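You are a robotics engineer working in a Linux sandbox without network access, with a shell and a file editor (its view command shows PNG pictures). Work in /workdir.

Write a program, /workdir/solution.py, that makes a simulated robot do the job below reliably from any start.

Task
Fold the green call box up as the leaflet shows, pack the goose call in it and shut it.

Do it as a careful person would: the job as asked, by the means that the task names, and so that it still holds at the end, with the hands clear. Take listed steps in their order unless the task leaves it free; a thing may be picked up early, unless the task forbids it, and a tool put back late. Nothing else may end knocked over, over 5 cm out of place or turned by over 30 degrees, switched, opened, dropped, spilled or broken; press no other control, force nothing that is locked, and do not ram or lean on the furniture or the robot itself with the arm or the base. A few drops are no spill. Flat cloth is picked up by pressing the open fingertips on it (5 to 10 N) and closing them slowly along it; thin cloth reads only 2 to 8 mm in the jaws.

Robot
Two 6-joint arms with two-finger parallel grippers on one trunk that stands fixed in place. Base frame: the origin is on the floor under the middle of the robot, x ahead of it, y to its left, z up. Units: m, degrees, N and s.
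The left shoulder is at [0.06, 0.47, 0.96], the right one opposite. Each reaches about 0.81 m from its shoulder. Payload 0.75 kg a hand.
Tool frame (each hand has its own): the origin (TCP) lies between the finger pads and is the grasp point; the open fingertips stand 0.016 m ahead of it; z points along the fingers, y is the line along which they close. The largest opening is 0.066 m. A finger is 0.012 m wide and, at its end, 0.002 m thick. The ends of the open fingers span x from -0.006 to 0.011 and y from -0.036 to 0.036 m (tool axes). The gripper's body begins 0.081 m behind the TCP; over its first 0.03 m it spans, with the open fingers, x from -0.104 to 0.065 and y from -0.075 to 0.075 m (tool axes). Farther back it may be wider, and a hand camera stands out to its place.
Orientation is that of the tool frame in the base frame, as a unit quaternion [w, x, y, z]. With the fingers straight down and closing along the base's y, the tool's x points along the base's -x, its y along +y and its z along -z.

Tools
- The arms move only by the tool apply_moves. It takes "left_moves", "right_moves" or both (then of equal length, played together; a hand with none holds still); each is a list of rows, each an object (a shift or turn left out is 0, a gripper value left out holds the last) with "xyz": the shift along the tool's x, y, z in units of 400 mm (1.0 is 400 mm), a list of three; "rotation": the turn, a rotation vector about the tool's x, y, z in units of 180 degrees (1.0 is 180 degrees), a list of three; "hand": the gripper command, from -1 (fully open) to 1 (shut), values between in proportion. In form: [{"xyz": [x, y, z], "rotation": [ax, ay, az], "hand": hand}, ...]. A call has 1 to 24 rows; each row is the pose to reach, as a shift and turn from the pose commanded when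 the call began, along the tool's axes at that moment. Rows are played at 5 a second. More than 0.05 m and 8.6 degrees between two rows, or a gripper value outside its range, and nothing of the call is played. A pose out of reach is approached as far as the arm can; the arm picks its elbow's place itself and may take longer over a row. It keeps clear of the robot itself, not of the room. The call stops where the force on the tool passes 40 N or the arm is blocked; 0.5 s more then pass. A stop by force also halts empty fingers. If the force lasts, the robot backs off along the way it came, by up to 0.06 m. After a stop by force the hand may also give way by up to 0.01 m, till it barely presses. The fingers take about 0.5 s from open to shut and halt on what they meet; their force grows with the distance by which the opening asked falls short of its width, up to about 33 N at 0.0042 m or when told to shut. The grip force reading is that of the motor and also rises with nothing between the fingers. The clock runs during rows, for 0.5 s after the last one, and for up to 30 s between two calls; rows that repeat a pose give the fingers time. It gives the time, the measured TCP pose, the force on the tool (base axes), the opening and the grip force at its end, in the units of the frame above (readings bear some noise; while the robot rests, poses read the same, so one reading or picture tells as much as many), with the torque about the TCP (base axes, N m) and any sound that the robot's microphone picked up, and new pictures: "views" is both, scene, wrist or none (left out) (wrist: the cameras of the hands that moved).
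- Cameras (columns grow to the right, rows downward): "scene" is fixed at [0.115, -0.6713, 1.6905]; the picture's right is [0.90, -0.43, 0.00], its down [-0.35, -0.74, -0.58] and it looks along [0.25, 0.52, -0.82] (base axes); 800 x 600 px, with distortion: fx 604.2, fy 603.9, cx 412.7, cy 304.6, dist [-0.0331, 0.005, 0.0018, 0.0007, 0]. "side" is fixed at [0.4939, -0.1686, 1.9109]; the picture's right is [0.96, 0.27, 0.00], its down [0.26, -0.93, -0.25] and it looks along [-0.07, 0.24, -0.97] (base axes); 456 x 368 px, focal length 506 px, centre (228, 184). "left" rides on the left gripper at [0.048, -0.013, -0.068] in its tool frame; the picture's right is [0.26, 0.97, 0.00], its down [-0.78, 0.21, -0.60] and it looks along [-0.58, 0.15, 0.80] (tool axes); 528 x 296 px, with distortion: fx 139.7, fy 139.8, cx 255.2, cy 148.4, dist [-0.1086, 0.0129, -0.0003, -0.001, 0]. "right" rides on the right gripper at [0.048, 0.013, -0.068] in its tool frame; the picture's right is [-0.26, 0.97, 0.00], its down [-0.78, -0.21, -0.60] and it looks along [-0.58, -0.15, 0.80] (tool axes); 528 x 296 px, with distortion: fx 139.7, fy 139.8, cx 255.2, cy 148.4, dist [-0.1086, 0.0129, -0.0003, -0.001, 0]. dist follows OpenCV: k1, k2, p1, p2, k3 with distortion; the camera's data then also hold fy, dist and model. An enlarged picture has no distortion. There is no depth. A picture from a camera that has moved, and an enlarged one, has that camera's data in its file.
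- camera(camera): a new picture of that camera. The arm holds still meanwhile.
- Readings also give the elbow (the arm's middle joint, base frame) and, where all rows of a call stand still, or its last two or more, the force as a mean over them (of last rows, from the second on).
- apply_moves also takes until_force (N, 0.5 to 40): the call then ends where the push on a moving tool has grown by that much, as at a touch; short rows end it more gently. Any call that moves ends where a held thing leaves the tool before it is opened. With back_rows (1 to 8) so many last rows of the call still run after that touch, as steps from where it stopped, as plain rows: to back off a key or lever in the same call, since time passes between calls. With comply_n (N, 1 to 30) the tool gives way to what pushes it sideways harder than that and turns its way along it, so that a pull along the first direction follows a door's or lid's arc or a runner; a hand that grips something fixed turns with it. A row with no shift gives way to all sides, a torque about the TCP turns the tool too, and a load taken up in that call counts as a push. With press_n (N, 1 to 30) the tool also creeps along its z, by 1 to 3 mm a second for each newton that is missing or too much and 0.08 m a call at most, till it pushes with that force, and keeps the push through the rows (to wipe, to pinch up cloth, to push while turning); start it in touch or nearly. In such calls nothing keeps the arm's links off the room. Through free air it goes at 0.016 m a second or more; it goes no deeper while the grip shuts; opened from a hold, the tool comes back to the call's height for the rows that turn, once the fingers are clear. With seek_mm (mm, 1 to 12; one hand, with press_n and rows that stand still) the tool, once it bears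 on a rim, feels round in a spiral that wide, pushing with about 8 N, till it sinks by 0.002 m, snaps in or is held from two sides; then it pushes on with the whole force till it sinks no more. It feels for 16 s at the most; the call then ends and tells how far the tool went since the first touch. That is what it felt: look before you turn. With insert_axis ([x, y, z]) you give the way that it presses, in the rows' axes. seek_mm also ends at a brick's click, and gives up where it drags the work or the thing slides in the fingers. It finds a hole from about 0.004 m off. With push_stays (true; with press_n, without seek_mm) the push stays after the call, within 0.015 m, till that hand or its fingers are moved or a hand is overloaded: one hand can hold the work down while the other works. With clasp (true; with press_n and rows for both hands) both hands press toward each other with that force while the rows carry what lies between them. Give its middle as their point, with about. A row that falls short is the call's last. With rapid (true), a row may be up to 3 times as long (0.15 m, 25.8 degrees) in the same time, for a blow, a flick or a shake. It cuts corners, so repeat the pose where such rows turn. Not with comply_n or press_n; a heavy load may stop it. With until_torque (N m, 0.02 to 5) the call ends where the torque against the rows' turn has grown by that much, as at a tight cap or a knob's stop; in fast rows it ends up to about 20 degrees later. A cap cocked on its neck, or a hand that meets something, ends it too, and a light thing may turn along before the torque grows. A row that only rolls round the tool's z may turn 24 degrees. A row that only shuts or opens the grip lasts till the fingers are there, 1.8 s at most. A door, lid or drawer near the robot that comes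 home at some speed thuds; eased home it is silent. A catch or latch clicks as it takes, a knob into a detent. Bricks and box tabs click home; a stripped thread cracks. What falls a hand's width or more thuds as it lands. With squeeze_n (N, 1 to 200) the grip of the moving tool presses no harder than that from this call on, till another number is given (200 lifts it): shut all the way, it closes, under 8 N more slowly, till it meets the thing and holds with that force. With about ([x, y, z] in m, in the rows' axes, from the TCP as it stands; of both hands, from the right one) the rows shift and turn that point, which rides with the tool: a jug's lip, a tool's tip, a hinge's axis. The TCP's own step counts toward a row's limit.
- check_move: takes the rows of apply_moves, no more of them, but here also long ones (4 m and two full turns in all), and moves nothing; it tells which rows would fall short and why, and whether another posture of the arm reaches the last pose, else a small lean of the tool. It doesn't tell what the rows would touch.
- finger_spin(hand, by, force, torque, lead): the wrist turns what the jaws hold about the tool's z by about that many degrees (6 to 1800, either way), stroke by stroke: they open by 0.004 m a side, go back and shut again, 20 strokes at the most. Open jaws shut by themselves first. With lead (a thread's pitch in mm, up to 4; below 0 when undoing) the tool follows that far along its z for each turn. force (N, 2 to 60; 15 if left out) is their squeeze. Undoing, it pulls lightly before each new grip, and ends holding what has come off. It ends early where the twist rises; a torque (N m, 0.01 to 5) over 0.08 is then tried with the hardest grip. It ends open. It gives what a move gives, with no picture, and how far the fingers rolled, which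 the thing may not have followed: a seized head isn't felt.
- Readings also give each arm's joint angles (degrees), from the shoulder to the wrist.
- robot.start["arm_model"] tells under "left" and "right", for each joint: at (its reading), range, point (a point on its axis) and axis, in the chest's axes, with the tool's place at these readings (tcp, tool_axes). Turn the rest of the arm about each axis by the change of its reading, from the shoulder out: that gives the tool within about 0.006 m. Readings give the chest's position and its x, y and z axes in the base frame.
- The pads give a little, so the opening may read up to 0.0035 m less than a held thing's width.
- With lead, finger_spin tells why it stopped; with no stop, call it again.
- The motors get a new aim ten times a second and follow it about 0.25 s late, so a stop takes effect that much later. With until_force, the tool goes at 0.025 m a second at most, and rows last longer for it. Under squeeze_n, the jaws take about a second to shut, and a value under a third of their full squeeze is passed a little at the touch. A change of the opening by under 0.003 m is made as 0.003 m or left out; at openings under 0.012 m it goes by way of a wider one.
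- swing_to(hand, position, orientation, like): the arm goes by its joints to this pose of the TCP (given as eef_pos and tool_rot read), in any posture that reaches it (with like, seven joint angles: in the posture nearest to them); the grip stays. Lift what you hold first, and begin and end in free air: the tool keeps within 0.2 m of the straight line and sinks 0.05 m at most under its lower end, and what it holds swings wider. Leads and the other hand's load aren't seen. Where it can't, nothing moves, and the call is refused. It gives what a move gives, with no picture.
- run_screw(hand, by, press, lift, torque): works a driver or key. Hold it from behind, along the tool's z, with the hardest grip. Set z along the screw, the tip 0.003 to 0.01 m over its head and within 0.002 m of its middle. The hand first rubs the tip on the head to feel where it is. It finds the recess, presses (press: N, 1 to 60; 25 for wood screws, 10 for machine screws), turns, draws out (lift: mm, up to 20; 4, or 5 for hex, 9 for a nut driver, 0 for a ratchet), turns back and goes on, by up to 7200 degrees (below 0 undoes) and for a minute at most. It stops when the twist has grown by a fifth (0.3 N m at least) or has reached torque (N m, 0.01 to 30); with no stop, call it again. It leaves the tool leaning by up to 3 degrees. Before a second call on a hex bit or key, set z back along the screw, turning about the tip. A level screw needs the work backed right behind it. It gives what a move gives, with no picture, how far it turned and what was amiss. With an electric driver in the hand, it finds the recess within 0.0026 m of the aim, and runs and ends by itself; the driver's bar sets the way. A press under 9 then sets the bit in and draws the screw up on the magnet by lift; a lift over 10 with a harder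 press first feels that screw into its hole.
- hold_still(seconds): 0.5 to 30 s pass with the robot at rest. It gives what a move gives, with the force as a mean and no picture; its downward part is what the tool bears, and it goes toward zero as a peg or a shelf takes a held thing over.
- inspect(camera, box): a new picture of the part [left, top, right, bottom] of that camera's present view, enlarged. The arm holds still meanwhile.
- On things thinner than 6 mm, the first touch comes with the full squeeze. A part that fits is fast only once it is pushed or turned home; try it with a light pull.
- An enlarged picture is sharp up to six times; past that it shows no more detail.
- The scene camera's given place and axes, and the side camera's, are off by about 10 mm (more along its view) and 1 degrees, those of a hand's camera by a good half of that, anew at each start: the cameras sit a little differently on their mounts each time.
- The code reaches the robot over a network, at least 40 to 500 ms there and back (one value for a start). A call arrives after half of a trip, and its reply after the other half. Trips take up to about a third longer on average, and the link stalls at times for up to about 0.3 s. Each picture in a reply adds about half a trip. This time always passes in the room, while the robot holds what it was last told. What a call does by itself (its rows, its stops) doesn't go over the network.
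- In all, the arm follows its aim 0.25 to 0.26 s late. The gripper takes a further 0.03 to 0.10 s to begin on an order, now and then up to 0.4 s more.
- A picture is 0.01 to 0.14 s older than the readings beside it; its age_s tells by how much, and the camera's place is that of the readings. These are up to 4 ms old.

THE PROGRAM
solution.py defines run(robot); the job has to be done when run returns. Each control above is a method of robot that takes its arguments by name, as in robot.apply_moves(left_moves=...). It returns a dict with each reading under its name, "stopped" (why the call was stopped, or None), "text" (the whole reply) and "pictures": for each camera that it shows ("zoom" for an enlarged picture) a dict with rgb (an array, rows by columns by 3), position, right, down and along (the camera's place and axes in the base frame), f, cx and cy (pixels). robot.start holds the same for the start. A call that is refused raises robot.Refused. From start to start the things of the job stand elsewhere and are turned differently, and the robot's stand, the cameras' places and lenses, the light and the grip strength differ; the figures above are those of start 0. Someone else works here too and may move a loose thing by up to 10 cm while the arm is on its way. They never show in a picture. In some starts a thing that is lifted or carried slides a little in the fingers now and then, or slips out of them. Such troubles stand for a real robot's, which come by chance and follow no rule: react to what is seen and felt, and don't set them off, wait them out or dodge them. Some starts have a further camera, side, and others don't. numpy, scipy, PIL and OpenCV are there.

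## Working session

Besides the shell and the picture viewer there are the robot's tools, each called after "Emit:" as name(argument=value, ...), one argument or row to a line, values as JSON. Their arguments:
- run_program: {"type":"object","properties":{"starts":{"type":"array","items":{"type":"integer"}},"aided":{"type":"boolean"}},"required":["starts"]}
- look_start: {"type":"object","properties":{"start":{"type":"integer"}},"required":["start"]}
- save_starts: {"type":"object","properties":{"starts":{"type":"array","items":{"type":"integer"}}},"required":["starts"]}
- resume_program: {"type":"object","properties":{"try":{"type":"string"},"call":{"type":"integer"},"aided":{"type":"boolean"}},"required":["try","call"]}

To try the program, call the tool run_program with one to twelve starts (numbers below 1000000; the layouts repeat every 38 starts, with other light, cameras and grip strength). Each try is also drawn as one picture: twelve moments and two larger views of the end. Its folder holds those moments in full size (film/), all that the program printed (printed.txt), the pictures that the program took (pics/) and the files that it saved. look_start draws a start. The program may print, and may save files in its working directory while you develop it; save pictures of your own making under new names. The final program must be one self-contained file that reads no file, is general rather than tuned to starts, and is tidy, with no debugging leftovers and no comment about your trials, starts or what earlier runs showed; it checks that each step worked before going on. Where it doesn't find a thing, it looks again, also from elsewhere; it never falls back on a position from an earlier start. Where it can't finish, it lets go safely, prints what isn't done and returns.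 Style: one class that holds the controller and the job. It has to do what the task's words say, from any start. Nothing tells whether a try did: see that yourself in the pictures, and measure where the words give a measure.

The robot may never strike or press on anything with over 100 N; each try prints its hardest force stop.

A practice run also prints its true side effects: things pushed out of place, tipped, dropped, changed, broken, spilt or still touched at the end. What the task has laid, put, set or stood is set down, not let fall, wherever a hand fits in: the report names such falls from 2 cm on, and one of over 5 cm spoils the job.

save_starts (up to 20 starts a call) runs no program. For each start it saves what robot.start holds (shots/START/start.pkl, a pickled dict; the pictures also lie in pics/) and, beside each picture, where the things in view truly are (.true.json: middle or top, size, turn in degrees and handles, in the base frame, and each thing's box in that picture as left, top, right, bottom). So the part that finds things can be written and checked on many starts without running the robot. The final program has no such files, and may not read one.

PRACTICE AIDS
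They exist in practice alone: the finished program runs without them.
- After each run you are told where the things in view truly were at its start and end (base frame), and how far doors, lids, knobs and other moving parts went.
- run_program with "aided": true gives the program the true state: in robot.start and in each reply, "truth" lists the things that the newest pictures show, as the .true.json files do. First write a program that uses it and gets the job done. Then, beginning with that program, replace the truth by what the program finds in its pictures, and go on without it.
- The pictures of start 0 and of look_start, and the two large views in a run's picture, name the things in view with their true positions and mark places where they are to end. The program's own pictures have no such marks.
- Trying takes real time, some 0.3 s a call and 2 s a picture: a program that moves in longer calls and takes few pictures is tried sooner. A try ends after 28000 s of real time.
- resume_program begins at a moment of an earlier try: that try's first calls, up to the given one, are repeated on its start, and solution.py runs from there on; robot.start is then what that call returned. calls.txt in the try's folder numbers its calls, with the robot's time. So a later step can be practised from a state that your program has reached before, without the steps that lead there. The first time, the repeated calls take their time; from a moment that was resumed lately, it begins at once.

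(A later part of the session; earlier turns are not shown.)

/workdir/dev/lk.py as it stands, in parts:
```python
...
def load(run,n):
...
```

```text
truly, at the end (base frame, m): green call box right wall top middle [0.36, -0.081, 0.802], turned to 94.0 degrees (shut 90.0, open 0.0); green call box left wall top middle [0.36, 0.11, 0.802], turned to 92.5 degrees (shut 90.0, open 0.0); green call box right outer wall middle [0.36, -0.084, 0.772], turned to 89.6 degrees (shut 90.0, open 0.0); green call box left outer wall middle [0.36, 0.113, 0.772], turned to 89.6 degrees (shut 90.0, open 0.0); green call box right inner wall middle [0.36, -0.077, 0.772], turned to 85.4 degrees (shut 90.0, open 0.0); green call box left inner wall middle [0.36, 0.106, 0.773], turned to 86.8 degrees (shut 90.0, open 0.0); green call box lid middle [0.36, 0.014, 0.8], turned to 91.5 degrees (shut 90.0, open 0.0); green call box front wall middle [0.308, 0.014, 0.772], turned to 89.2 degrees (shut 90.0, open 0.0)
truly, parts that move: green call box back wall turns from 90 (shut) to 0 (open) degrees: -0 at the start, -0.4 to 150.9 on the way, 91.2 at the end; green call box left back ear turns from 90 (shut) to 0 (open) degrees: 0 at the start, -39.7 to 165.8 on the way, 89.6 at the end; green call box left outer wall turns from 90 (shut) to 0 (open) degrees: -0 at the start, -0 to 90.8 on the way, 89.6 at the end; green call box front wall turns from 90 (shut) to 0 (open) degrees: 0 at the start, 0 to 148.1 on the way, 89.2 at the end; green call box left wall top turns from 90 (shut) to 0 (open) degrees: -0 at the start, -0.2 to 98.2 on the way, 92.5 at the end; green call box left front ear turns from 90 (shut) to 0 (open) degrees: -0 at the start, -27.8 to 172 on the way, 89.5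 at the end; green call box right inner wall turns from 90 (shut) to 0 (open) degrees: -0 at the start, -0.1 to 106.9 on the way, 85.4 at the end; green call box lid turns from 90 (shut) to 0 (open) degrees: -0 at the start, -91.6 to 91.5 on the way, 91.5 at the end
The box is folded, packed and shut.

start 129: the program ran to its end; ended at 713 s after 359 calls; force stops 0; side effects: none; picture: runs/087_start129/film.png
truly, at the start (base frame, m): green call box middle [0.23, 0.05, 0.741], turned -93.0 degrees; goose call middle [0.315, -0.258, 0.756], turned -122.0 degrees; green call box inside top [0.234, 0.05, 0.743], turned -93.0 degrees; green call box left lid wing middle [0.398, 0.151, 0.741], turned to 0.0 degrees (shut 90.0, open 0.0); green call box left back ear middle [0.316, 0.163, 0.741], turned to 0.0 degrees (shut 90.0, open 0.0); green call box lid middle [0.393, 0.042, 0.741], turned to -0.0 degrees (shut 90.0, open 0.0); green call box back wall middle [0.312, 0.046, 0.741], turned to -0.0 degrees (shut 90.0, open 0.0); green call box tuck flap middle [0.469, 0.039, 0.741], turned to -0.0 degrees (shut 90.0, open 0.0); green call box left outer wall middle [0.236, 0.179, 0.741], turned to -0.0 degrees (shut 90.0, open 0.0); green call box left wall top middle [0.238, 0.212, 0.741], turned to -0.0 degrees (shut 90.0, open 0.0); green call box left inner wall middle [0.239, 0.245, 0.741], turned to -0.0 degrees (shut 90.0, open 0.0); green call box right inner wall middle [0.221, -0.146, 0.741], turned to -0.0 degrees (shut 90.0, open 0.0); green call box right back ear middle [0.305, -0.071, 0.741], turned to 0.0 degrees (shut 90.0, open 0.0); green call box right wall top middle [0.223, -0.113, 0.741], turned to -0.0 degrees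 (shut 90.0, open 0.0); green call box right lid wing middle [0.388, -0.067, 0.741], turned to 0.0 degrees (shut 90.0, open 0.0); green call box right outer wall middle [0.224, -0.079, 0.741], turned to -0.0 degrees (shut 90.0, open 0.0)
truly, at the end (base frame, m): green call box middle [0.359, 0.015, 0.741], turned -89.0 degrees; green call box right wall top middle [0.36, -0.08, 0.803], turned to 89.6 degrees (shut 90.0, open 0.0); green call box left wall top middle [0.358, 0.111, 0.802], turned to 92.1 degrees (shut 90.0, open 0.0); green call box right outer wall middle [0.36, -0.083, 0.772], turned to 89.6 degrees (shut 90.0, open 0.0); green call box left outer wall middle [0.358, 0.114, 0.772], turned to 89.6 degrees (shut 90.0, open 0.0); green call box right inner wall middle [0.36, -0.076, 0.773], turned to 89.7 degrees (shut 90.0, open 0.0); green call box left lid wing middle [0.36, 0.102, 0.778], turned to 91.7 degrees (shut 90.0, open 0.0); green call box left inner wall middle [0.358, 0.107, 0.773], turned to 87.3 degrees (shut 90.0, open 0.0); green call box lid middle [0.359, 0.015, 0.8], turned to 91.5 degrees (shut 90.0, open 0.0); green call box front wall middle [0.307, 0.015, 0.772], turned to 89.2 degrees (shut 90.0, open 0.0); green call box back wall middle [0.41, 0.016, 0.772], turned to 91.2 degrees (shut 90.0, open 0.0); leaflet middle [0.686, 0.022, 0.873], turned -85.0 degrees
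truly, parts that move: green call box left lid wing turns from 90 (shut) to 0 (open) degrees: 0 at the start, 0 to 162.6 on the way, 91.7 at the end; green call box left back ear turns from 90 (shut) to 0 (open) degrees: 0 at the start, -29.1 to 162.6 on the way, 89.5 at the end; green call box lid turns from 90 (shut) to 0 (open) degrees: -0 at the start, -91.9 to 91.5 on the way, 91.5 at the end; green call box back wall turns from 90 (shut) to 0 (open) degrees: -0 at the start, -0.2 to 148.5 on the way, 91.2 at the end; green call box tuck flap turns from 90 (shut) to 0 (open) degrees: -0 at the start, -1.4 to 125.9 on the way, 88.1 at the end; green call box left outer wall turns from 90 (shut) to 0 (open) degrees: -0 at the start, -0 to 90.8 on the way, 89.6 at the end; green call box left wall top turns from 90 (shut) to 0 (open) degrees: -0 at the start, -0.1 to 97.9 on the way, 92.1 at the end; green call box left inner wall turns from 90 (shut) to 0 (open) degrees: -0 at the start, -0.1 to 108.8 on the way, 87.3 at the end
The box is folded, packed and shut.

start 130: the program ran to its end; ended at 805 s after 395 calls; force stops 0; side effects: none; picture: runs/087_start130/film.png
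truly, at the start (base frame, m): green call box middle [0.281, 0.174, 0.741], turned -103.0 degrees; goose call middle [0.433, -0.027, 0.756], turned 57.0 degrees; green call box inside top [0.285, 0.173, 0.743], turned -103.0 degrees; green call box right back ear middle [0.334, 0.042, 0.741], turned to 0.0 degrees (shut 90.0, open 0.0); green call box right lid wing middle [0.415, 0.032, 0.741], turned to 0.0 degrees (shut 90.0, open 0.0); green call box right inner wall middle [0.238, -0.017, 0.741], turned to -0.0 degrees (shut 90.0, open 0.0); green call box right wall top middle [0.245, 0.015, 0.741], turned to -0.0 degrees (shut 90.0, open 0.0); green call box right outer wall middle [0.252, 0.048, 0.741], turned to -0.0 degrees (shut 90.0, open 0.0); green call box left wall top middle [0.316, 0.333, 0.741], turned to -0.0 degrees (shut 90.0, open 0.0); green call box left inner wall middle [0.323, 0.365, 0.741], turned to -0.0 degrees (shut 90.0, open 0.0); green call box left outer wall middle [0.309, 0.3, 0.741], turned to -0.0 degrees (shut 90.0, open 0.0); green call box left back ear middle [0.385, 0.271, 0.741], turned to 0.0 degrees (shut 90.0, open 0.0); green call box left front ear middle [0.228, 0.306, 0.741], turned to -0.0 degrees (shut 90.0, open 0.0); green call box back wall middle [0.361, 0.156, 0.741], turned to -0.0 degrees (shut 90.0, open 0.0); green call box lid middle [0.439, 0.138, 0.741], turned to -0.0 degrees (shut 90.0, open 0.0); green call box right front ear middle [0.176, 0.077, 0.741], turned to -0.0 degrees (shut 90.0, open 0.0)
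truly, at the end (base frame, m): green call box right wall top middle [0.353, -0.082, 0.802], turned to 93.1 degrees (shut 90.0, open 0.0); green call box left wall top middle [0.361, 0.108, 0.802], turned to 91.6 degrees (shut 90.0, open 0.0); green call box right outer wall middle [0.353, -0.085, 0.772], turned to 89.6 degrees (shut 90.0, open 0.0); green call box left outer wall middle [0.361, 0.112, 0.772], turned to 89.6 degrees (shut 90.0, open 0.0); green call box right inner wall middle [0.353, -0.078, 0.772], turned to 86.2 degrees (shut 90.0, open 0.0); green call box right lid wing middle [0.355, -0.071, 0.778], turned to 96.3 degrees (shut 90.0, open 0.0); green call box left inner wall middle [0.36, 0.105, 0.773], turned to 87.7 degrees (shut 90.0, open 0.0); green call box left lid wing middle [0.362, 0.097, 0.778], turned to 97.3 degrees (shut 90.0, open 0.0); green call box lid middle [0.357, 0.013, 0.8], turned to 91.5 degrees (shut 90.0, open 0.0); green call box front wall middle [0.305, 0.015, 0.772], turned to 89.2 degrees (shut 90.0, open 0.0); green call box tuck flap middle [0.308, 0.015, 0.771], turned to 88.1 degrees (shut 90.0, open 0.0); green call box back wall middle [0.408, 0.011, 0.772], turned to 91.2 degrees (shut 90.0, open 0.0); leaflet middle [0.668, 0.257, 0.873], turned -85.0 degrees
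truly, parts that move: green call box right back ear turns from 90 (shut) to 0 (open) degrees: 0 at the start, -39.2 to 162.2 on the way, 89.6 at the end; green call box right lid wing turns from 90 (shut) to 0 (open) degrees: 0 at the start, 0 to 163.5 on the way, 96.3 at the end; green call box right inner wall turns from 90 (shut) to 0 (open) degrees: -0 at the start, -0 to 107.8 on the way, 86.2 at the end; green call box right wall top turns from 90 (shut) to 0 (open) degrees: -0 at the start, -0.3 to 98.6 on the way, 93.1 at the end; green call box right outer wall turns from 90 (shut) to 0 (open) degrees: -0 at the start, -0 to 90.6 on the way, 89.6 at the end; green call box left wall top turns from 90 (shut) to 0 (open) degrees: -0 at the start, -0.1 to 98.5 on the way, 91.6 at the end; green call box left inner wall turns from 90 (shut) to 0 (open) degrees: -0 at the start, -0.1 to 107.8 on the way, 87.7 at the end; green call box left outer wall turns from 90 (shut) to 0 (open) degrees: -0 at the start, -0 to 90.8 on the way, 89.6 at the end
The box is folded, packed and shut.

start 131: the program ran to its end; ended at 789 s after 364 calls; force stops 1, the hardest at 40 N; side effects: none; picture: runs/087_start131/film.png
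truly, at the start (base frame, m): green call box middle [0.299, 0.061, 0.741], turned -113.0 degrees; goose call middle [0.377, -0.327, 0.756], turned -126.0 degrees; green call box inside top [0.303, 0.06, 0.743], turned -113.0 degrees; green call box back wall middle [0.375, 0.03, 0.741], turned to -0.0 degrees (shut 90.0, open 0.0); green call box left outer wall middle [0.349, 0.18, 0.741], turned to -0.0 degrees (shut 90.0, open 0.0); green call box left back ear middle [0.418, 0.139, 0.741], turned to 0.0 degrees (shut 90.0, open 0.0); green call box front wall middle [0.223, 0.093, 0.741], turned to 0.0 degrees (shut 90.0, open 0.0); green call box left wall top middle [0.362, 0.212, 0.741], turned to -0.0 degrees (shut 90.0, open 0.0); green call box left front ear middle [0.27, 0.201, 0.741], turned to -0.0 degrees (shut 90.0, open 0.0); green call box lid middle [0.449, -0.001, 0.741], turned to -0.0 degrees (shut 90.0, open 0.0); green call box left lid wing middle [0.491, 0.1, 0.741], turned to 0.0 degrees (shut 90.0, open 0.0); green call box left inner wall middle [0.374, 0.242, 0.741], turned to -0.0 degrees (shut 90.0, open 0.0); green call box right back ear middle [0.328, -0.078, 0.741], turned to 0.0 degrees (shut 90.0, open 0.0); green call box right outer wall middle [0.249, -0.058, 0.741], turned to -0.0 degrees (shut 90.0, open 0.0); green call box right front ear middle [0.179, -0.016, 0.741], turned to -0.0 degrees (shut 90.0, open 0.0); green call box right lid wing middle [0.407, -0.102, 0.741], turned to 0.0 degrees (shut 90.0, open 0.0)
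truly, at the end (base frame, m): green call box right wall top middle [0.356, -0.08, 0.802], turned to 93.4 degrees (shut 90.0, open 0.0); green call box left wall top middle [0.354, 0.11, 0.802], turned to 92.8 degrees (shut 90.0, open 0.0); green call box right outer wall middle [0.356, -0.084, 0.772], turned to 89.6 degrees (shut 90.0, open 0.0); green call box left outer wall middle [0.354, 0.113, 0.772], turned to 89.6 degrees (shut 90.0, open 0.0); green call box right inner wall middle [0.356, -0.077, 0.772], turned to 85.9 degrees (shut 90.0, open 0.0); green call box left inner wall middle [0.354, 0.106, 0.773], turned to 86.6 degrees (shut 90.0, open 0.0); green call box left lid wing middle [0.355, 0.1, 0.778], turned to 95.6 degrees (shut 90.0, open 0.0); green call box lid middle [0.355, 0.015, 0.8], turned to 91.5 degrees (shut 90.0, open 0.0); green call box front wall middle [0.303, 0.014, 0.772], turned to 89.2 degrees (shut 90.0, open 0.0); green call box back wall middle [0.406, 0.015, 0.772], turned to 91.2 degrees (shut 90.0, open 0.0); leaflet middle [0.716, -0.008, 0.873], turned -87.0 degrees
truly, parts that move: green call box back wall turns from 90 (shut) to 0 (open) degrees: -0 at the start, -0.3 to 151.4 on the way, 91.2 at the end; green call box left outer wall turns from 90 (shut) to 0 (open) degrees: -0 at the start, -0 to 90.7 on the way, 89.6 at the end; green call box left back ear turns from 90 (shut) to 0 (open) degrees: 0 at the start, -41.4 to 161.3 on the way, 89.4 at the end; green call box front wall turns from 90 (shut) to 0 (open) degrees: 0 at the start, 0 to 149.2 on the way, 89.2 at the end; green call box left wall top turns from 90 (shut) to 0 (open) degrees: -0 at the start, -0.1 to 98.5 on the way, 92.8 at the end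; green call box left front ear turns from 90 (shut) to 0 (open) degrees: -0 at the start, -31.3 to 172 on the way, 89.5 at the end; green call box lid turns from 90 (shut) to 0 (open) degrees: -0 at the start, -91.8 to 91.5 on the way, 91.5 at the end; green call box left lid wing turns from 90 (shut) to 0 (open) degrees: 0 at the start, -0.2 to 163.2 on the way, 95.6 at the end
The box is folded, packed and shut.
```

```bash
cd /workdir && ls runs | tail -14 && cat runs/087_start123/out.txt | cut -c1-260
```

```text
086_start140
086_start141
087_start120
087_start121
087_start122
087_start123
087_start124
087_start125
087_start126
087_start127
087_start128
087_start129
087_start130
087_start131
#1 | box=(337,189,741,0) call=(398,-58,756,23)
#2 |
#3 L[-29 257 268] e[1 -0 0] R[-29 276 266] e[1 -2 -1] |
#8 R[-15 442 204] e[-2 2 -0] |
#9 L[48 276 132] e[1 2 3] |
#11 L[49 248 128] e[-1 0 -1] |
#13 L[-37 187 183] e[-0 0 0] |
#15 L[-39 155 147] e[-0 2 -2] |
#17 L[-20 182 192] e[1 -0 1] |
#19 L[77 221 156] e[-0 2 1] |
#21 L[127 213 197] e[0 1 0] |
#23 L[48 123 130] e[0 -1 0] |
#25 L[-11 318 204] e[2 -2 0] |
#26 R[49 204 129] e[1 0 0] |
#28 R[51 178 129] e[2 0 -0] |
#30 R[-37 114 184] e[0 -2 2] |
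#32 R[-37 83 149] e[2 -0 1] |
#34 R[-22 112 190] e[-1 -1 -1] |
#36 R[79 151 156] e[2 1 1] |
#38 R[128 143 195] e[1 1 -1] F[-21 12 -2] |
#40 R[42 51 130] e[-6 -4 0] F[15 -20 -2] |
#42 R[-10 441 203] e[3 1 -1] |
offset [-0.58 0.40 -0.57 2.67 -2.10 1.86] [-1.41 -0.20 0.18 2.69 -1.09 -6.58]
  seen-true [8.5 -1.5 -0.2]
== cal call 44 t=50
#45 L[56 200 201] e[-0 1 2] R[58 253 200] e[-0 0 0] |
  places [0 0 0] [580 -265 756] [0, 225]
== room call 49 t=55
#50 R[42 461 243] e[1 1 -1] |
#52 R[39 254 96] e[0 -1 1] F[-12 12 0] |
#54 R[64 246 1] e[-2 1 -4] g30.0 | box=(338,187,742,0) call=(398,-59,756,24,5)
#55 R[237 455 19] e[1 3 -0] g30.0 F[-17 7 2] | call=(575,-269,774,89,4)
#56 R[235 455 1] e[-1 4 -4] g30.0 | call=(573,-270,757,90,4)
#57 R[239 454 95] e[3 2 0] | call=(574,-270,756,90)
#58 R[189 498 162] e[-0 -0 0] |
== parked call 59 t=72
#60 L[57 199 199] e[0 0 -1] R[55 255 199] e[-3 1 -1] |
  look 0.97 [8.0 -2.3 0.1] {}
#65 L[238 41 70] e[-0 -4 0] g0.0 R[-84 113 69] e[-4 -2 -1] g0.0 F[-8 15 1] |
#66 L[237 43 9] e[-1 -2 -3] g0.0 R[-84 114 10] e[-4 -1 -2] g0.0 |
#67 L[3 134 4] e[78 35 2] g0.0 R[69 203 4] e[-40 -1 1] g0.0 | box=(295,100,742,64) stopped in row 22 (right hand): the force on the tool passed its limit at 40 N (the readings are from after th
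#68 |
#69 |
#70 L[-66 105 3] e[11 7 -77] g0.0 R[94 199 3] e[-16 -6 -77] g0.0 | Lo=-1 Rt=1 box=(292,77,742,77) stopped in row 9 (right hand): the force on the tool passed its limit at 40 N (the readings are from after the
#71 |
#72 |
WITHDRAW
#73 | box=(292,78,742,77)
#74 L[-55 132 128] e[2 0 -1] | box=(291,83,742,77)
#75 |
#76 R[81 223 131] e[1 0 2] |
#77 L[-6 195 203] e[2 0 -1] |
#78 |
#79 R[-9 566 203] e[1 1 -1] |
#80 |
#81 L[58 201 202] e[1 0 2] R[56 249 199] e[-0 -2 -1] |
#86 L[16 251 163] e[0 2 0] R[14 298 162] e[-0 -1 -1] |
#91 L[110 201 253] e[-0 2 -0] R[111 251 254] e[1 1 1] F[-14 9 -4] |
  look 0.00 [] {}
WITHDRAW
#96 |
#97 L[120 249 367] e[1 -1 1] |
#98 |
#99 R[120 301 367] e[0 1 0] F[-18 10 -10] |
#100 L[-6 196 205] e[2 1 1] |
#101 |
#102 R[-9 566 205] e[1 1 1] |
#103 |
```

```bash
cd /workdir && cat src/d_look.py src/e_fold.py
```

```text
    # ---------------------------------------------------------------- the cameras

    def view(self, camera):
        """A new picture, placed where the calibration says that the camera is."""
        view = view_of(self.call('camera', camera=camera)['pictures'][camera])
        joints = self.joints(camera) + self.offset[camera] if camera in HANDS else None
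        p, R = mounted(camera, self.mount[camera], joints)
        return view._replace(p=p, R=R)

    def gaze(self, hand, target, roll=0, out=35, back=0, distance=220):
        """The pose in which a hand, and so its camera, points at a place on the table."""
        mirror = np.diag([1.0, SIDE[hand], 1.0])
        R = mirror @ aim(roll, out, back) @ mirror
        return Pose(np.r_[target[:2], TABLE] - distance * R[:, 2], R, OPEN, np.zeros(3))

    def find_blank(self):
        """Search the whole table for the flat blank."""
        for out, back, distance in ((30, -10, 330), (45, -20, 350), (20, 0, 330)):
            self.travel(**{h: self.gaze(h, (370, 50 + 110 * SIDE[h]), 0, out, back, distance) for h in HANDS})
            views = [self.view(camera) for camera in self.mount]
            for first in views:
                box = search([first], {**FLAT, 'x': 350, 'y': 60, 'z': TABLE}, 260, 180)
                fits = [fit([view], search([view], box, 70, 8), AFLOAT) for view in views]
                seen = [state for state, agreed in fits if agreed > 0.8]
                if len(seen) >= 2:
                    return {**box, **{name: np.median([state[name] for state in seen]) for name in 'xy'}}
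        raise Trouble('the flat blank is not to be seen')

    def calibrate(self):
        """Learn the joints' offsets and the cameras' places from many views of the flat blank."""
        def shoot(camera):
            view = self.view(camera)
            seen, agreed = fit([view], search([view], box, 60, 8), AFLOAT)
            if agreed > 0.8:
                shots.append((camera, self.joints(camera) if camera in HANDS else None, view, edges(view, seen, 2)))

        for hand in HANDS:
            self.take_over(hand)
        box, shots = self.find_blank(), []
        middle = placement(box)[0] + rz(box['yaw']) @ [60, 0, 0]
        for hand in HANDS:
            target = np.clip(middle[0], 340, 400), SIDE[hand] * np.clip(SIDE[hand] * middle[1], -40, 150)
            self.travel(**{OTHER[hand]: aside(OTHER[hand])})
            for gaze in GAZES:
                self.travel(**{hand: self.gaze(hand, target, *gaze)})
                shoot(hand)
        self.travel(right=aside('right'))
        for camera in self.mount.keys() - HANDS:
            shoot(camera)
        views = {h: [view for camera, _, view, _ in shots if camera == h] for h in HANDS}
        if min(map(len, views.values())) < 4:
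            return
        self.mount.update({h: on_fingers(views[h], self.mount[h]) for h in HANDS})
        box, offset, mount, spread = adjust(box, shots, self.offset, self.mount)
        self.calibrated = spread < 2
        if self.calibrated:
            self.box, self.offset = box, offset
            self.mount = {camera: mount[camera] for camera, *_ in shots}
            self.goal = {h: self.pose(h) for h in HANDS}

    def survey(self, out, back, distance):
        """Pictures from all cameras, with both hands held off to the sides and aimed at the box."""
        points = folded(self.box)[0]
        middle = (points.min(axis=0) + points.max(axis=0)) / 2
        target = np.clip(middle[:2], (330, -60), (430, 160))
        self.travel(**{h: self.gaze(h, target + (0, 25 * SIDE[h]), 0, out, back, distance) for h in HANDS})
        return [self.view(camera) for camera in self.mount]

    def choose_places(self):
        """Move the places of the work inward if the table's edge runs too near where the hands press."""
        inward, edge = table_edge(self.survey(45, -5, 300))
        shift = inward * np.clip(edge + 15 - (FOOTING @ inward).min(), 0, 60)
        self.place = {name: place + shift for name, place in PLACES.items()}
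        self.place['call'] = next((place for place in CALL_PLACES if place @ inward > edge + 35), CALL_PLACES[-1])
        if self.place['call'] @ inward < edge + 90:
            self.call_heading = 90 + np.degrees(np.arctan2(inward[1], inward[0]))

    def look(self, **unsure):
        """Find the box again, and the angles of its creases: those named may be so far from what is expected."""
        self.box.update(self.known)
        creases = {name: 4 for name in list(PANELS)[1:] if name not in self.known}
        loose = {'x': 12, 'y': 12, 'yaw': 5, **creases, **unsure}
        fits = []
        for stand in ((45, -5, 300), (55, -20, 320), (38, 8, 340)):
            views = self.survey(*stand)
            for span, turn in ((30, 12), (130, 40)):
                box = settle(views, search(views, self.box, span, turn), {n: a for n, a in loose.items() if a > 4})
                fits.append(fit(views, box, {name: min(a, 20) for name, a in loose.items()}))
                box, agreed = max(fits, key=lambda found: found[1])
                if agreed > 0.7 - 0.04 * (len(fits) - 1):
                    self.box = box
                    return
        raise Trouble('the box is not to be seen in a shape that is known')

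    # ---------------------------------------------------------------- turning the flat blank

    def pin(self, hand, origin, yaw, place, height, push=(0, 0, 0)):
        """The shut fingertips over a place of the blank, when that lies at this origin and yaw."""
        p = origin + rz(yaw) @ [*place, height]
        R = ry(np.clip((340 - p[0]) / 10, -15, 10)) @ rx(-18 * SIDE[hand]) @ DOWN
        return Pose(p - R @ [2.5, 0, 16], R, 0.0, np.asarray(push, float))

    def drag(self, origin, yaw):
        """Slide the blank toward an origin and yaw under one fingertip of each hand, as far as one stroke goes."""
        def extent(angle):
            return (OUTLINE @ rz(angle)[0, :2]).max()

        limit = max(origin[0] + 225, self.origin[0] + extent(self.yaw) - 20)  # the leaflet stands beyond
        path = [(self.origin, self.yaw)]
        for t in np.linspace(0, 1, 21)[1:]:
            o, a = self.origin + t * (origin - self.origin), self.yaw + t * (yaw - self.yaw)
            path.append((np.r_[max(min(o[0], limit - extent(a)), min(path[-1][0][0] + 15, 270)), o[1:]], a))

        def strokes(hand, place):
            for i, (o, a) in enumerate(path):
                pose = self.pin(hand, o, a, place, 3)
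                if pose.p[0] < DECK or not 250 < stretch(hand, pose) < 575:
                    return i
            return len(path)

        def merit(pair):
            count = min(reach[h][place] for h, place in zip(HANDS, pair))
            apart = [rz(a)[:2, :2] @ np.subtract(*pair) for _, a in path[:count]]
            count = next((i for i, d in enumerate(apart) if d[1] < 60 or np.hypot(*d) < 220), count)
            return count, np.hypot(*np.subtract(*pair))

        reach = {h: {place: strokes(h, place) for place in PINS} for h in HANDS}
        pair = max(((a, b) for a in PINS for b in PINS), key=merit)
        path, places = path[:merit(pair)[0]], dict(zip(HANDS, pair))
        if len(path) < 2:
            raise Trouble('the blank lies where the hands cannot turn it')
        self.travel(**{h: self.pin(h, *path[0], places[h], 70) for h in HANDS})
        self.move(**{h: [self.pin(h, *path[0], places[h], 12)] for h in HANDS})
        routes = {}
        for h in HANDS:
            track = [self.pin(h, *stage, places[h], 3, (0, 0, -8)) for stage in path]
            routes[h] = [blend(self.goal[h], track[0], 0.7), track[0], track[0]]
            for a, b in zip(track, track[1:]):
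                routes[h].append(b._replace(push=b.push + 3.5 * unit(b.p - a.p + 1e-9)))
            routes[h] += [track[-1], self.pin(h, *path[-1], places[h], 15), self.pin(h, *path[-1], places[h], 80)]
        self.move(step=25, **routes)
        self.expect(*path[-1])

    def lay_blank(self):
        """Bring the blank to where both hands can work on it, with its lid to the left."""
        for _ in range(8):
            if abs(wrap(self.yaw - 95)) < 6 and self.off_place('blank') < 25:
                return
            self.drag(self.place['blank'], 95)
            self.look()
        raise Trouble('the blank does not follow the fingers')

    # ---------------------------------------------------------------- the front and back walls

    def blade(self, end, point, gap, lean=45, push=(0, 0, 0)):
        """The lower fingertip of the hand that works at this end of the box, leaning away from it."""
        return self.tip('left' if end == BACK else 'right', point, aim(-90 * end, 0, lean * end), gap, 1, push)

    def hold_base(self, end, height=6, force=0, u=None):
        """Both fingertips of the hand that works at this end, spread over the base or over another place `u`."""
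        return self.tip('left' if end == BACK else 'right', (u or 15 * end, -22 * end, height), aim(0, 0, 35 * end), 60,
                        push=(0, 0, -force))

    def pry_front(self, clear, low):
        """Raise the edge of the flat front wall by friction alone, until its crease takes a set.

        The fingertip is too blunt to slide under, and it jams on the table. So it is set down `clear` of the edge,
        and the soft waist joint swings it against the edge while it is slowly eased off the table.
        """
        def raised(angle):
            up, normal = along(FRONT, angle)
            return self.blade(FRONT, on_wall(FRONT, WALL - 0.5, angle, 32) + 0.4 * normal - [0, 0, low], 36, 15,
                              min(20 * angle, 290 + 2.4 * angle) / WALL * normal - 20 * up)

        def swung(short, up, push=0, down=0):
            R = rz(-np.degrees(short / inward))
            return Pose(SHOULDER['right'] + R @ reach + [0, 0, up], R @ raised(0).R, 36,
                        push * unit(lever * inward) - [0, 0, down])

        reach = raised(0).p - SHOULDER['right']
        lever = np.cross([0, 0, 1], reach)
        inward = lever @ rz(self.yaw)[:, 0]
        self.travel(right=swung(15, 60), left=self.hold_base(BACK, 60))
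        self.move(step=20, right=[swung(clear, 7 + low)], left=[self.hold_base(BACK, 15)])
        self.move(step=2, right=[swung(clear, 0, 0, 3)], left=[self.hold_base(BACK, force=14)])
        first, *rest = map(raised, (2.8, 3.8, 5.2, 6.6, *np.linspace(8.5, 38, 16)))
        route = [blend(swung(clear, 0, 2, 3), swung(0, 0, 3, 3), t) for t in (0.3, 0.6)]
        self.move(step=12, right=route + [blend(swung(0, 0, 3, 3), first, t) for t in np.linspace(0, 1, 20)])
        self.move(step=12, firm=True, right=rest)
        self.move(step=12, right=[raised(19)._replace(push=np.zeros(3)), swung(22, 20)])
        self.move(right=[swung(30, 90)], left=[self.hold_base(BACK, 12), self.hold_base(BACK, 90)])

    def lift_lid(self):
        """Press the sprung front wall flat, which tips the far end up, and give the lid's crease a set from below."""
        def stick(u, w):
            return self.blade(BACK, (u, 0, w), 0, 40)

        on_front, on_back = (partial(self.hold_base, FRONT, u=u) for u in (-92, 78))
        self.travel(right=on_front(60), left=stick(300, 60))
        self.move(step=10, right=[on_front(6, 6)], left=[stick(295, 12)])
        self.move(step=15, left=[stick(240, 12)])
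        self.move(step=20, right=[on_front(55), on_back(60)])
        self.move(step=8, right=[on_back(15), on_back(6, 12)])
        self.move(step=15, left=[stick(236, 40), stick(222, 84), stick(222, 84), stick(245, 45), stick(300, 30)])
        self.move(left=[stick(300, 90)], right=[on_back(12), self.hold_base(FRONT, 90)])

    def height(self, panel):
        return folded(self.box)[0][OWNER == list(PANELS).index(panel), 2].max() - TABLE

    def loosen(self):
        """Give the front wall and the lid enough of a set for a finger to get under them."""
        for count, clear in enumerate((5, 7, 4, 9) * 4):
            self.lay_blank()
            if self.height('front') < 17:
                self.pry_front(clear, count / 3)
            elif self.height('flap') < 14:
                self.lift_lid()
            else:
                return
            self.look(front=25, back=6, lid=12, flap=6)
        raise Trouble('no fingertip gets under the blank')

    def bend(self, end, angle, radius, gap=0, lean=50, share=1.0):
        """A fingertip on the front or back wall, with a share of the force that first bends it so far."""
        return self.blade(end, on_wall(end, radius, angle, -22 * end), gap, lean,
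                          along(end, angle)[1] * share * moment(angle) / radius)

    def fold_front(self):
        """Get under the front wall and overbend it. The finger stays on it, which holds the box down."""
        self.travel(right=self.blade(FRONT, (-135, 22, 70), 50, 50), left=self.hold_base(BACK, 70))
        self.move(step=20, right=[self.blade(FRONT, (-125, 22, 14), 50, 50)], left=[self.hold_base(BACK, 15)])
        self.move(step=4, right=[self.blade(FRONT, (u, 22, 5), 50, 50) for u in (-118, -102)],
                  left=[self.hold_base(BACK, force=10)])
        self.move(step=10, right=[self.blade(FRONT, on_wall(FRONT, WALL, a, 22) + [9, 0, -7.5], 55 - a / 3, 55 - a / 3,
                                             along(FRONT, a)[1] * moment(a) / WALL) for a in (23, 31)])
        for angles in ((40, 50, 60), (70, 80, 90), (100, 110, 120), (128, 134, 140)):
            self.move(right=[self.bend(FRONT, a, 44, 25, min(40 + a / 10, 52)) for a in angles])
        if not self.bears('right'):
            raise Snag('the finger missed the front wall')
        self.move(right=[self.bend(FRONT, 140, 44, 0, 52)],
                  left=[self.hold_base(BACK, 12), self.shifted('left', (60, 0, 90))])

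    def fold_back(self):
        """Raise the lid out of the way, reach under it to the back wall and bend that in."""
        def finger(u, w, gap=OPEN):
            return self.blade(BACK, (u, 0, w), gap) if gap else self.blade(BACK, (u, -22, w), 0, 50)

        def lid(angle):
            up, inward = along(BACK, 1.66 * angle)
            return self.blade(BACK, on_wall(BACK, WALL, angle) + 92 * up, OPEN, 45, inward * moment(angle) / 150)

        self.travel(left=finger(285, 70))
        self.move(step=15, left=[finger(285, 14)])
        self.move(step=6, left=[finger(278, 5), finger(252, 5)])
        self.move(step=15, left=[finger(238, 60), *map(lid, (25, 32, 40, 48, 56, 64))])
        self.move(step=25, left=[*map(lid, (52, 40, 30)), finger(235, 150), finger(240, 100, 0), finger(235, 25, 0)])
        self.move(step=15, left=[finger(110, 25, 0)])
        self.move(left=[self.bend(BACK, a, 53) for a in (*range(50, 125, 10), 128, 135)])

    def set_walls(self):
        """Let the front wall rise, overbend the back wall in its turn and let that rise too: both then stand square."""
        def front(angle, radius):
            return self.bend(FRONT, angle, radius, 0, 52, max(0, angle - 90) / 60)

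        def back(angle, force):
            return self.bend(BACK, angle, 53)._replace(push=force * rz(self.yaw) @ [-0.25, 0, -1])

        self.wait(15)
        self.move(right=[front(*stage) for stage in ((132, 44), (122, 42), (110, 38), (98, 34), (86, 30))],
                  left=[blend(self.goal['left'], back(136, 10), t) for t in np.linspace(0.2, 1, 5)])
        self.move(left=[back(141, 12), back(145, 14), back(149, 16)])
        self.wait(25)
        self.move(left=[back(a, max(0, a - 90) / 5.5) for a in range(145, 60, -10)])
        self.move(left=[self.shifted('left', (60, 0, 20))], right=[self.shifted('right', (-50, 0, 30))])
        self.box.update({'front': 88, 'back': 88, 'lid': -6, **dict.fromkeys(EARS, -16)})

    def fold_walls(self):
        self.look()
        self.loosen()
        self.fold_front()
        self.fold_back()
        self.set_walls()

    def walls_stand(self):
        self.look(front=80, back=80, lid=20, **dict.fromkeys(EARS, 20))
        return self.box['front'] > 72 and self.box['back'] > 68
```

View /workdir/runs/087_start123/film.png

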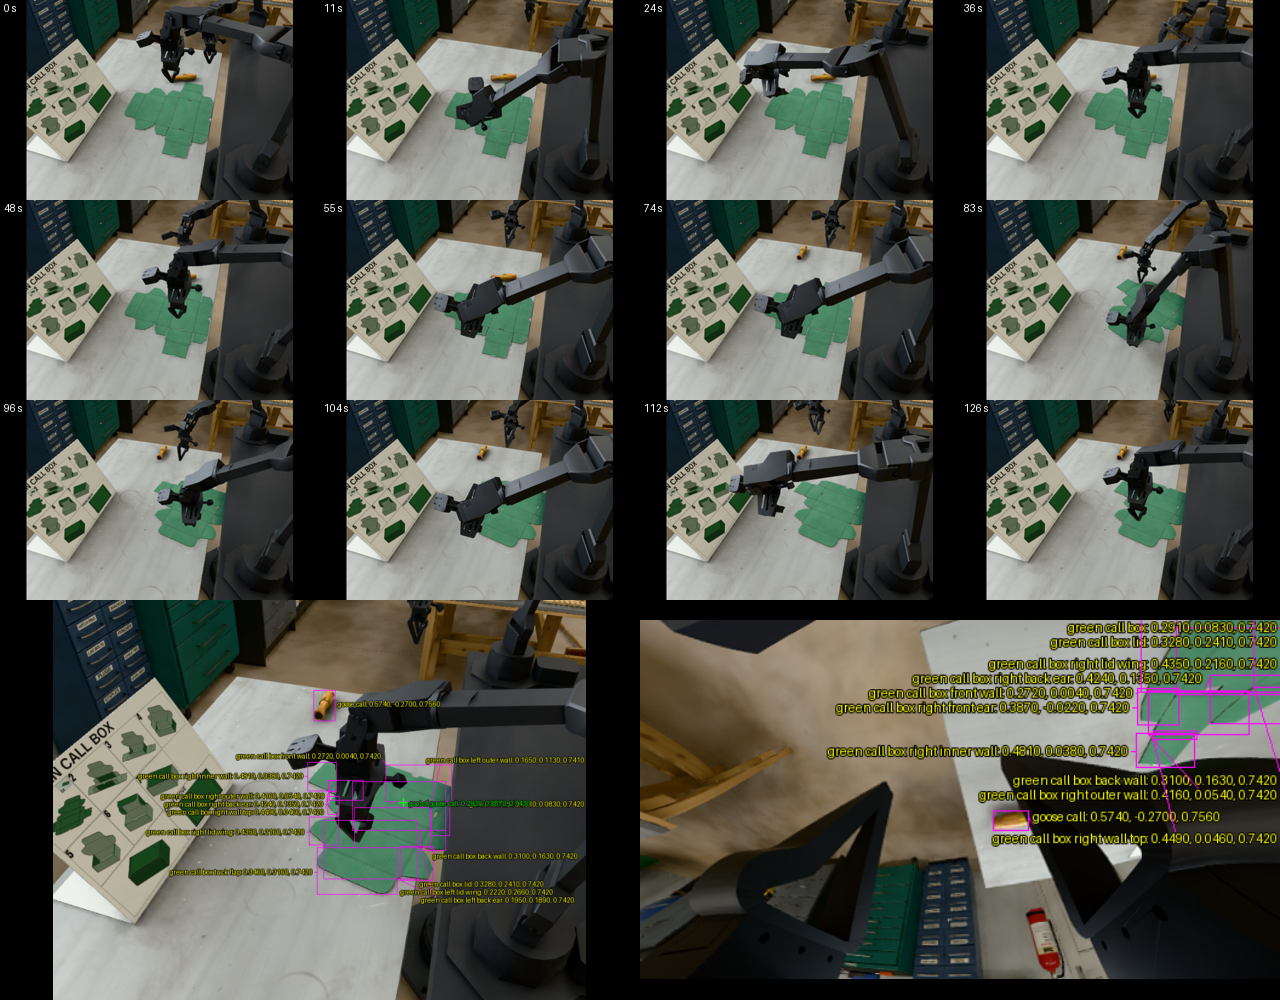

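```bash
cd /workdir && python3 - <<'P'
import pickle
L=pickle.load(open('runs/087_start123/log.pkl','rb'))
for l in L:
    if l[0] in (65,66,67,68,69,70,71,72):
        r=l[3]; print(l[0],l[1],r.get('stopped'),r['left_wrist_force'],r['right_wrist_force'],r['right_joint angles'], r['right_eef_pos'])
P
grep -H "stopped\|FAILED\|WITHDRAW\|INJECT" runs/087*/out.txt | cut -c1-330
```

```text
65 apply_moves None [-12.0, 4.8, 2.0] [-8.1, -15.4, 1.0] [65.4, 44.9, 0.0, 68.4, 14.8, 55.9, 62.7] [0.2584, 0.065, 0.8205]
66 apply_moves None [2.3, -0.7, 3.5] [0.9, 2.5, 4.1] [65.3, 50.7, 0.0, 69.6, 16.6, 49.3, 60.1] [0.2575, 0.0645, 0.7616]
67 apply_moves stopped in row 22 (right hand): the force on the tool passed its limit at 40 N (the readings are from after the stop); the commanded pose is now the measured one [-7.2, 1.9, 4.3] [4.7, 5.6, -0.7] [50.7, 47.6, 0.0, 77.4, 7.7, 37.9, 45.3] [0.4067, -0.0207, 0.7567]
68 swing_to None [-1.1, -0.1, -2.5] [3.8, 5.1, -1.0] [50.7, 47.6, 0.0, 77.4, 7.7, 37.9, 45.3] [0.4066, -0.021, 0.7565]
69 swing_to None [-1.1, 0.2, -2.9] [-3.8, -3.3, -0.5] [50.7, 47.6, 0.0, 77.4, 7.7, 38.2, 45.3] [0.4057, -0.0217, 0.7562]
70 apply_moves stopped in row 9 (right hand): the force on the tool passed its limit at 40 N (the readings are from after the stop); the commanded pose is now the measured one [-2.0, -2.6, 1.7] [-0.4, -2.5, -0.4] [49.8, 50.4, 0.0, 72.0, 4.7, 39.1, 46.7] [0.4307, -0.0156, 0.7559]
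71 swing_to None [-1.8, 0.9, -0.8] [-0.7, -1.2, 0.0] [49.8, 50.4, 0.0, 72.0, 4.7, 39.1, 46.7] [0.4306, -0.0157, 0.7559]
72 swing_to None [-2.2, 1.5, -1.6] [-0.4, -0.4, -1.5] [49.8, 50.4, 0.0, 72.0, 4.7, 39.2, 46.7] [0.4306, -0.0157, 0.756]
runs/087_start120/out.txt:#67 L[-116 170 3] e[13 17 -12] g0.0 R[148 -53 5] e[6 8 -10] g0.0 F[5 -22 -1] | Rt=1 box=(347,95,742,44) stopped in row 22 (left hand): the force on the tool passed its limit at 40 N (the readings are from after the
runs/087_start120/out.txt:INJECT
runs/087_start120/out.txt:FAILED-shut
runs/087_start122/out.txt:INJECT
runs/087_start122/out.txt:FAILED-shut
runs/087_start123/out.txt:#67 L[3 134 4] e[78 35 2] g0.0 R[69 203 4] e[-40 -1 1] g0.0 | box=(295,100,742,64) stopped in row 22 (right hand): the force on the tool passed its limit at 40 N (the readings are from after th
runs/087_start123/out.txt:#70 L[-66 105 3] e[11 7 -77] g0.0 R[94 199 3] e[-16 -6 -77] g0.0 | Lo=-1 Rt=1 box=(292,77,742,77) stopped in row 9 (right hand): the force on the tool passed its limit at 40 N (the readings are from after the
runs/087_start123/out.txt:WITHDRAW
runs/087_start123/out.txt:WITHDRAW
runs/087_start124/out.txt:INJECT
runs/087_start124/out.txt:FAILED-shut
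runs/087_start126/out.txt:#67 L[173 173 7] e[82 -30 4] g0.0 R[42 150 7] e[-65 -0 4] g0.0 | box=(321,67,742,68) stopped in row 18 (right hand): the force on the tool passed its limit at 40 N (the readings are from after th
runs/087_start126/out.txt:#119 R[-17 16 31] e[2 -5 1] | F=146 Lfe=-26 Rfe=-26 box=(342,57,741,90) stopped in row 3 (right hand): the force on the tool passed its limit at 40 N (the readings are from after the
runs/087_start126/out.txt:INJECT
runs/087_start126/out.txt:FAILED-shut
runs/087_start131/out.txt:#98 R[-110 29 3] e[2 -3 0] | F=10 stopped in row 6 (left hand): the force on the tool passed its limit at 40 N (the readings are from after the 
```

```bash
cd /workdir && grep -H "stopped in" runs/08[0-7]*/out.txt | sed 's/|.*stopped/ stopped/' | awk '{print $1}' | cut -d: -f1 | sort | uniq -c; python3 - <<'P'
import pickle,glob,re
for d in sorted(glob.glob('runs/08[0-7]*')):
    try: L=pickle.load(open(d+'/log.pkl','rb'))
    except Exception as e: continue
    for l in L:
        r=l[3]
        if r.get('stopped') and l[1]=='apply_moves':
            w=[f for f in l[6]['where'] if f not in('call','play','move','attempt','run','<module>','main')]
            print(d[5:],l[0],w[-2:],r['stopped'][:75])
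P
```

```text
      1 runs/080_start86/out.txt
      1 runs/080_start88/out.txt
      1 runs/080_start92/out.txt
      1 runs/080_start95/out.txt
      1 runs/085_start101/out.txt
      1 runs/085_start104/out.txt
      1 runs/085_start105/out.txt
      1 runs/085_start106/out.txt
      1 runs/085_start107/out.txt
      1 runs/085_start109/out.txt
      1 runs/086_start111/out.txt
      1 runs/086_start112/out.txt
      1 runs/086_start117/out.txt
      1 runs/086_start119/out.txt
      1 runs/086_start140/out.txt
      1 runs/087_start120/out.txt
      2 runs/087_start123/out.txt
      2 runs/087_start126/out.txt
      1 runs/087_start131/out.txt
080_start86 127 ['fold_walls', 'fold_front'] stopped in row 2 (left hand): the force on the tool passed its limit at 40 
080_start88 114 ['fold_walls', 'fold_front'] stopped in row 2 (left hand): the force on the tool passed its limit at 40 
080_start92 119 ['fold_walls', 'fold_front'] stopped in row 2 (left hand): the force on the tool passed its limit at 40 
080_start95 90 ['loosen', 'pry_front'] stopped in row 6 (left hand): the force on the tool passed its limit at 40 
085_start101 383 ['shut_lid', 'lift_brace'] stopped in row 1 (left hand): the force on the tool passed its limit at 40 
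085_start104 98 ['loosen', 'pry_front'] stopped in row 6 (left hand): the force on the tool passed its limit at 40 
085_start105 374 ['shut_lid', 'lift_brace'] stopped in row 1 (left hand): the force on the tool passed its limit at 40 
085_start106 91 ['loosen', 'pry_front'] stopped in row 6 (left hand): the force on the tool passed its limit at 40 
085_start107 203 ['fold_walls', 'fold_front'] stopped in row 2 (left hand): the force on the tool passed its limit at 40 
085_start109 93 ['loosen', 'pry_front'] stopped in row 6 (left hand): the force on the tool passed its limit at 40 
086_start111 118 ['fold_walls', 'fold_front'] stopped in row 2 (left hand): the force on the tool passed its limit at 40 
086_start112 112 ['loosen', 'pry_front'] stopped in row 6 (left hand): the force on the tool passed its limit at 40 
086_start117 105 ['loosen', 'pry_front'] stopped in row 6 (left hand): the force on the tool passed its limit at 40 
086_start119 61 ['_park', 'carry'] stopped in row 6 (right hand): the held thing left the tool; the commanded 
086_start140 131 ['fold_walls', 'fold_front'] stopped in row 2 (left hand): the force on the tool passed its limit at 40 
087_start120 67 ['lay_blank', 'drag'] stopped in row 22 (left hand): the force on the tool passed its limit at 40
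087_start123 67 ['lay_blank', 'drag'] stopped in row 22 (right hand): the force on the tool passed its limit at 4
087_start123 70 ['lay_blank', 'drag'] stopped in row 9 (right hand): the force on the tool passed its limit at 40
087_start126 67 ['lay_blank', 'drag'] stopped in row 18 (right hand): the force on the tool passed its limit at 4
087_start126 119 ['fold_walls', 'fold_front'] stopped in row 3 (right hand): the force on the tool passed its limit at 40
087_start131 98 ['loosen', 'pry_front'] stopped in row 6 (left hand): the force on the tool passed its limit at 40 
```

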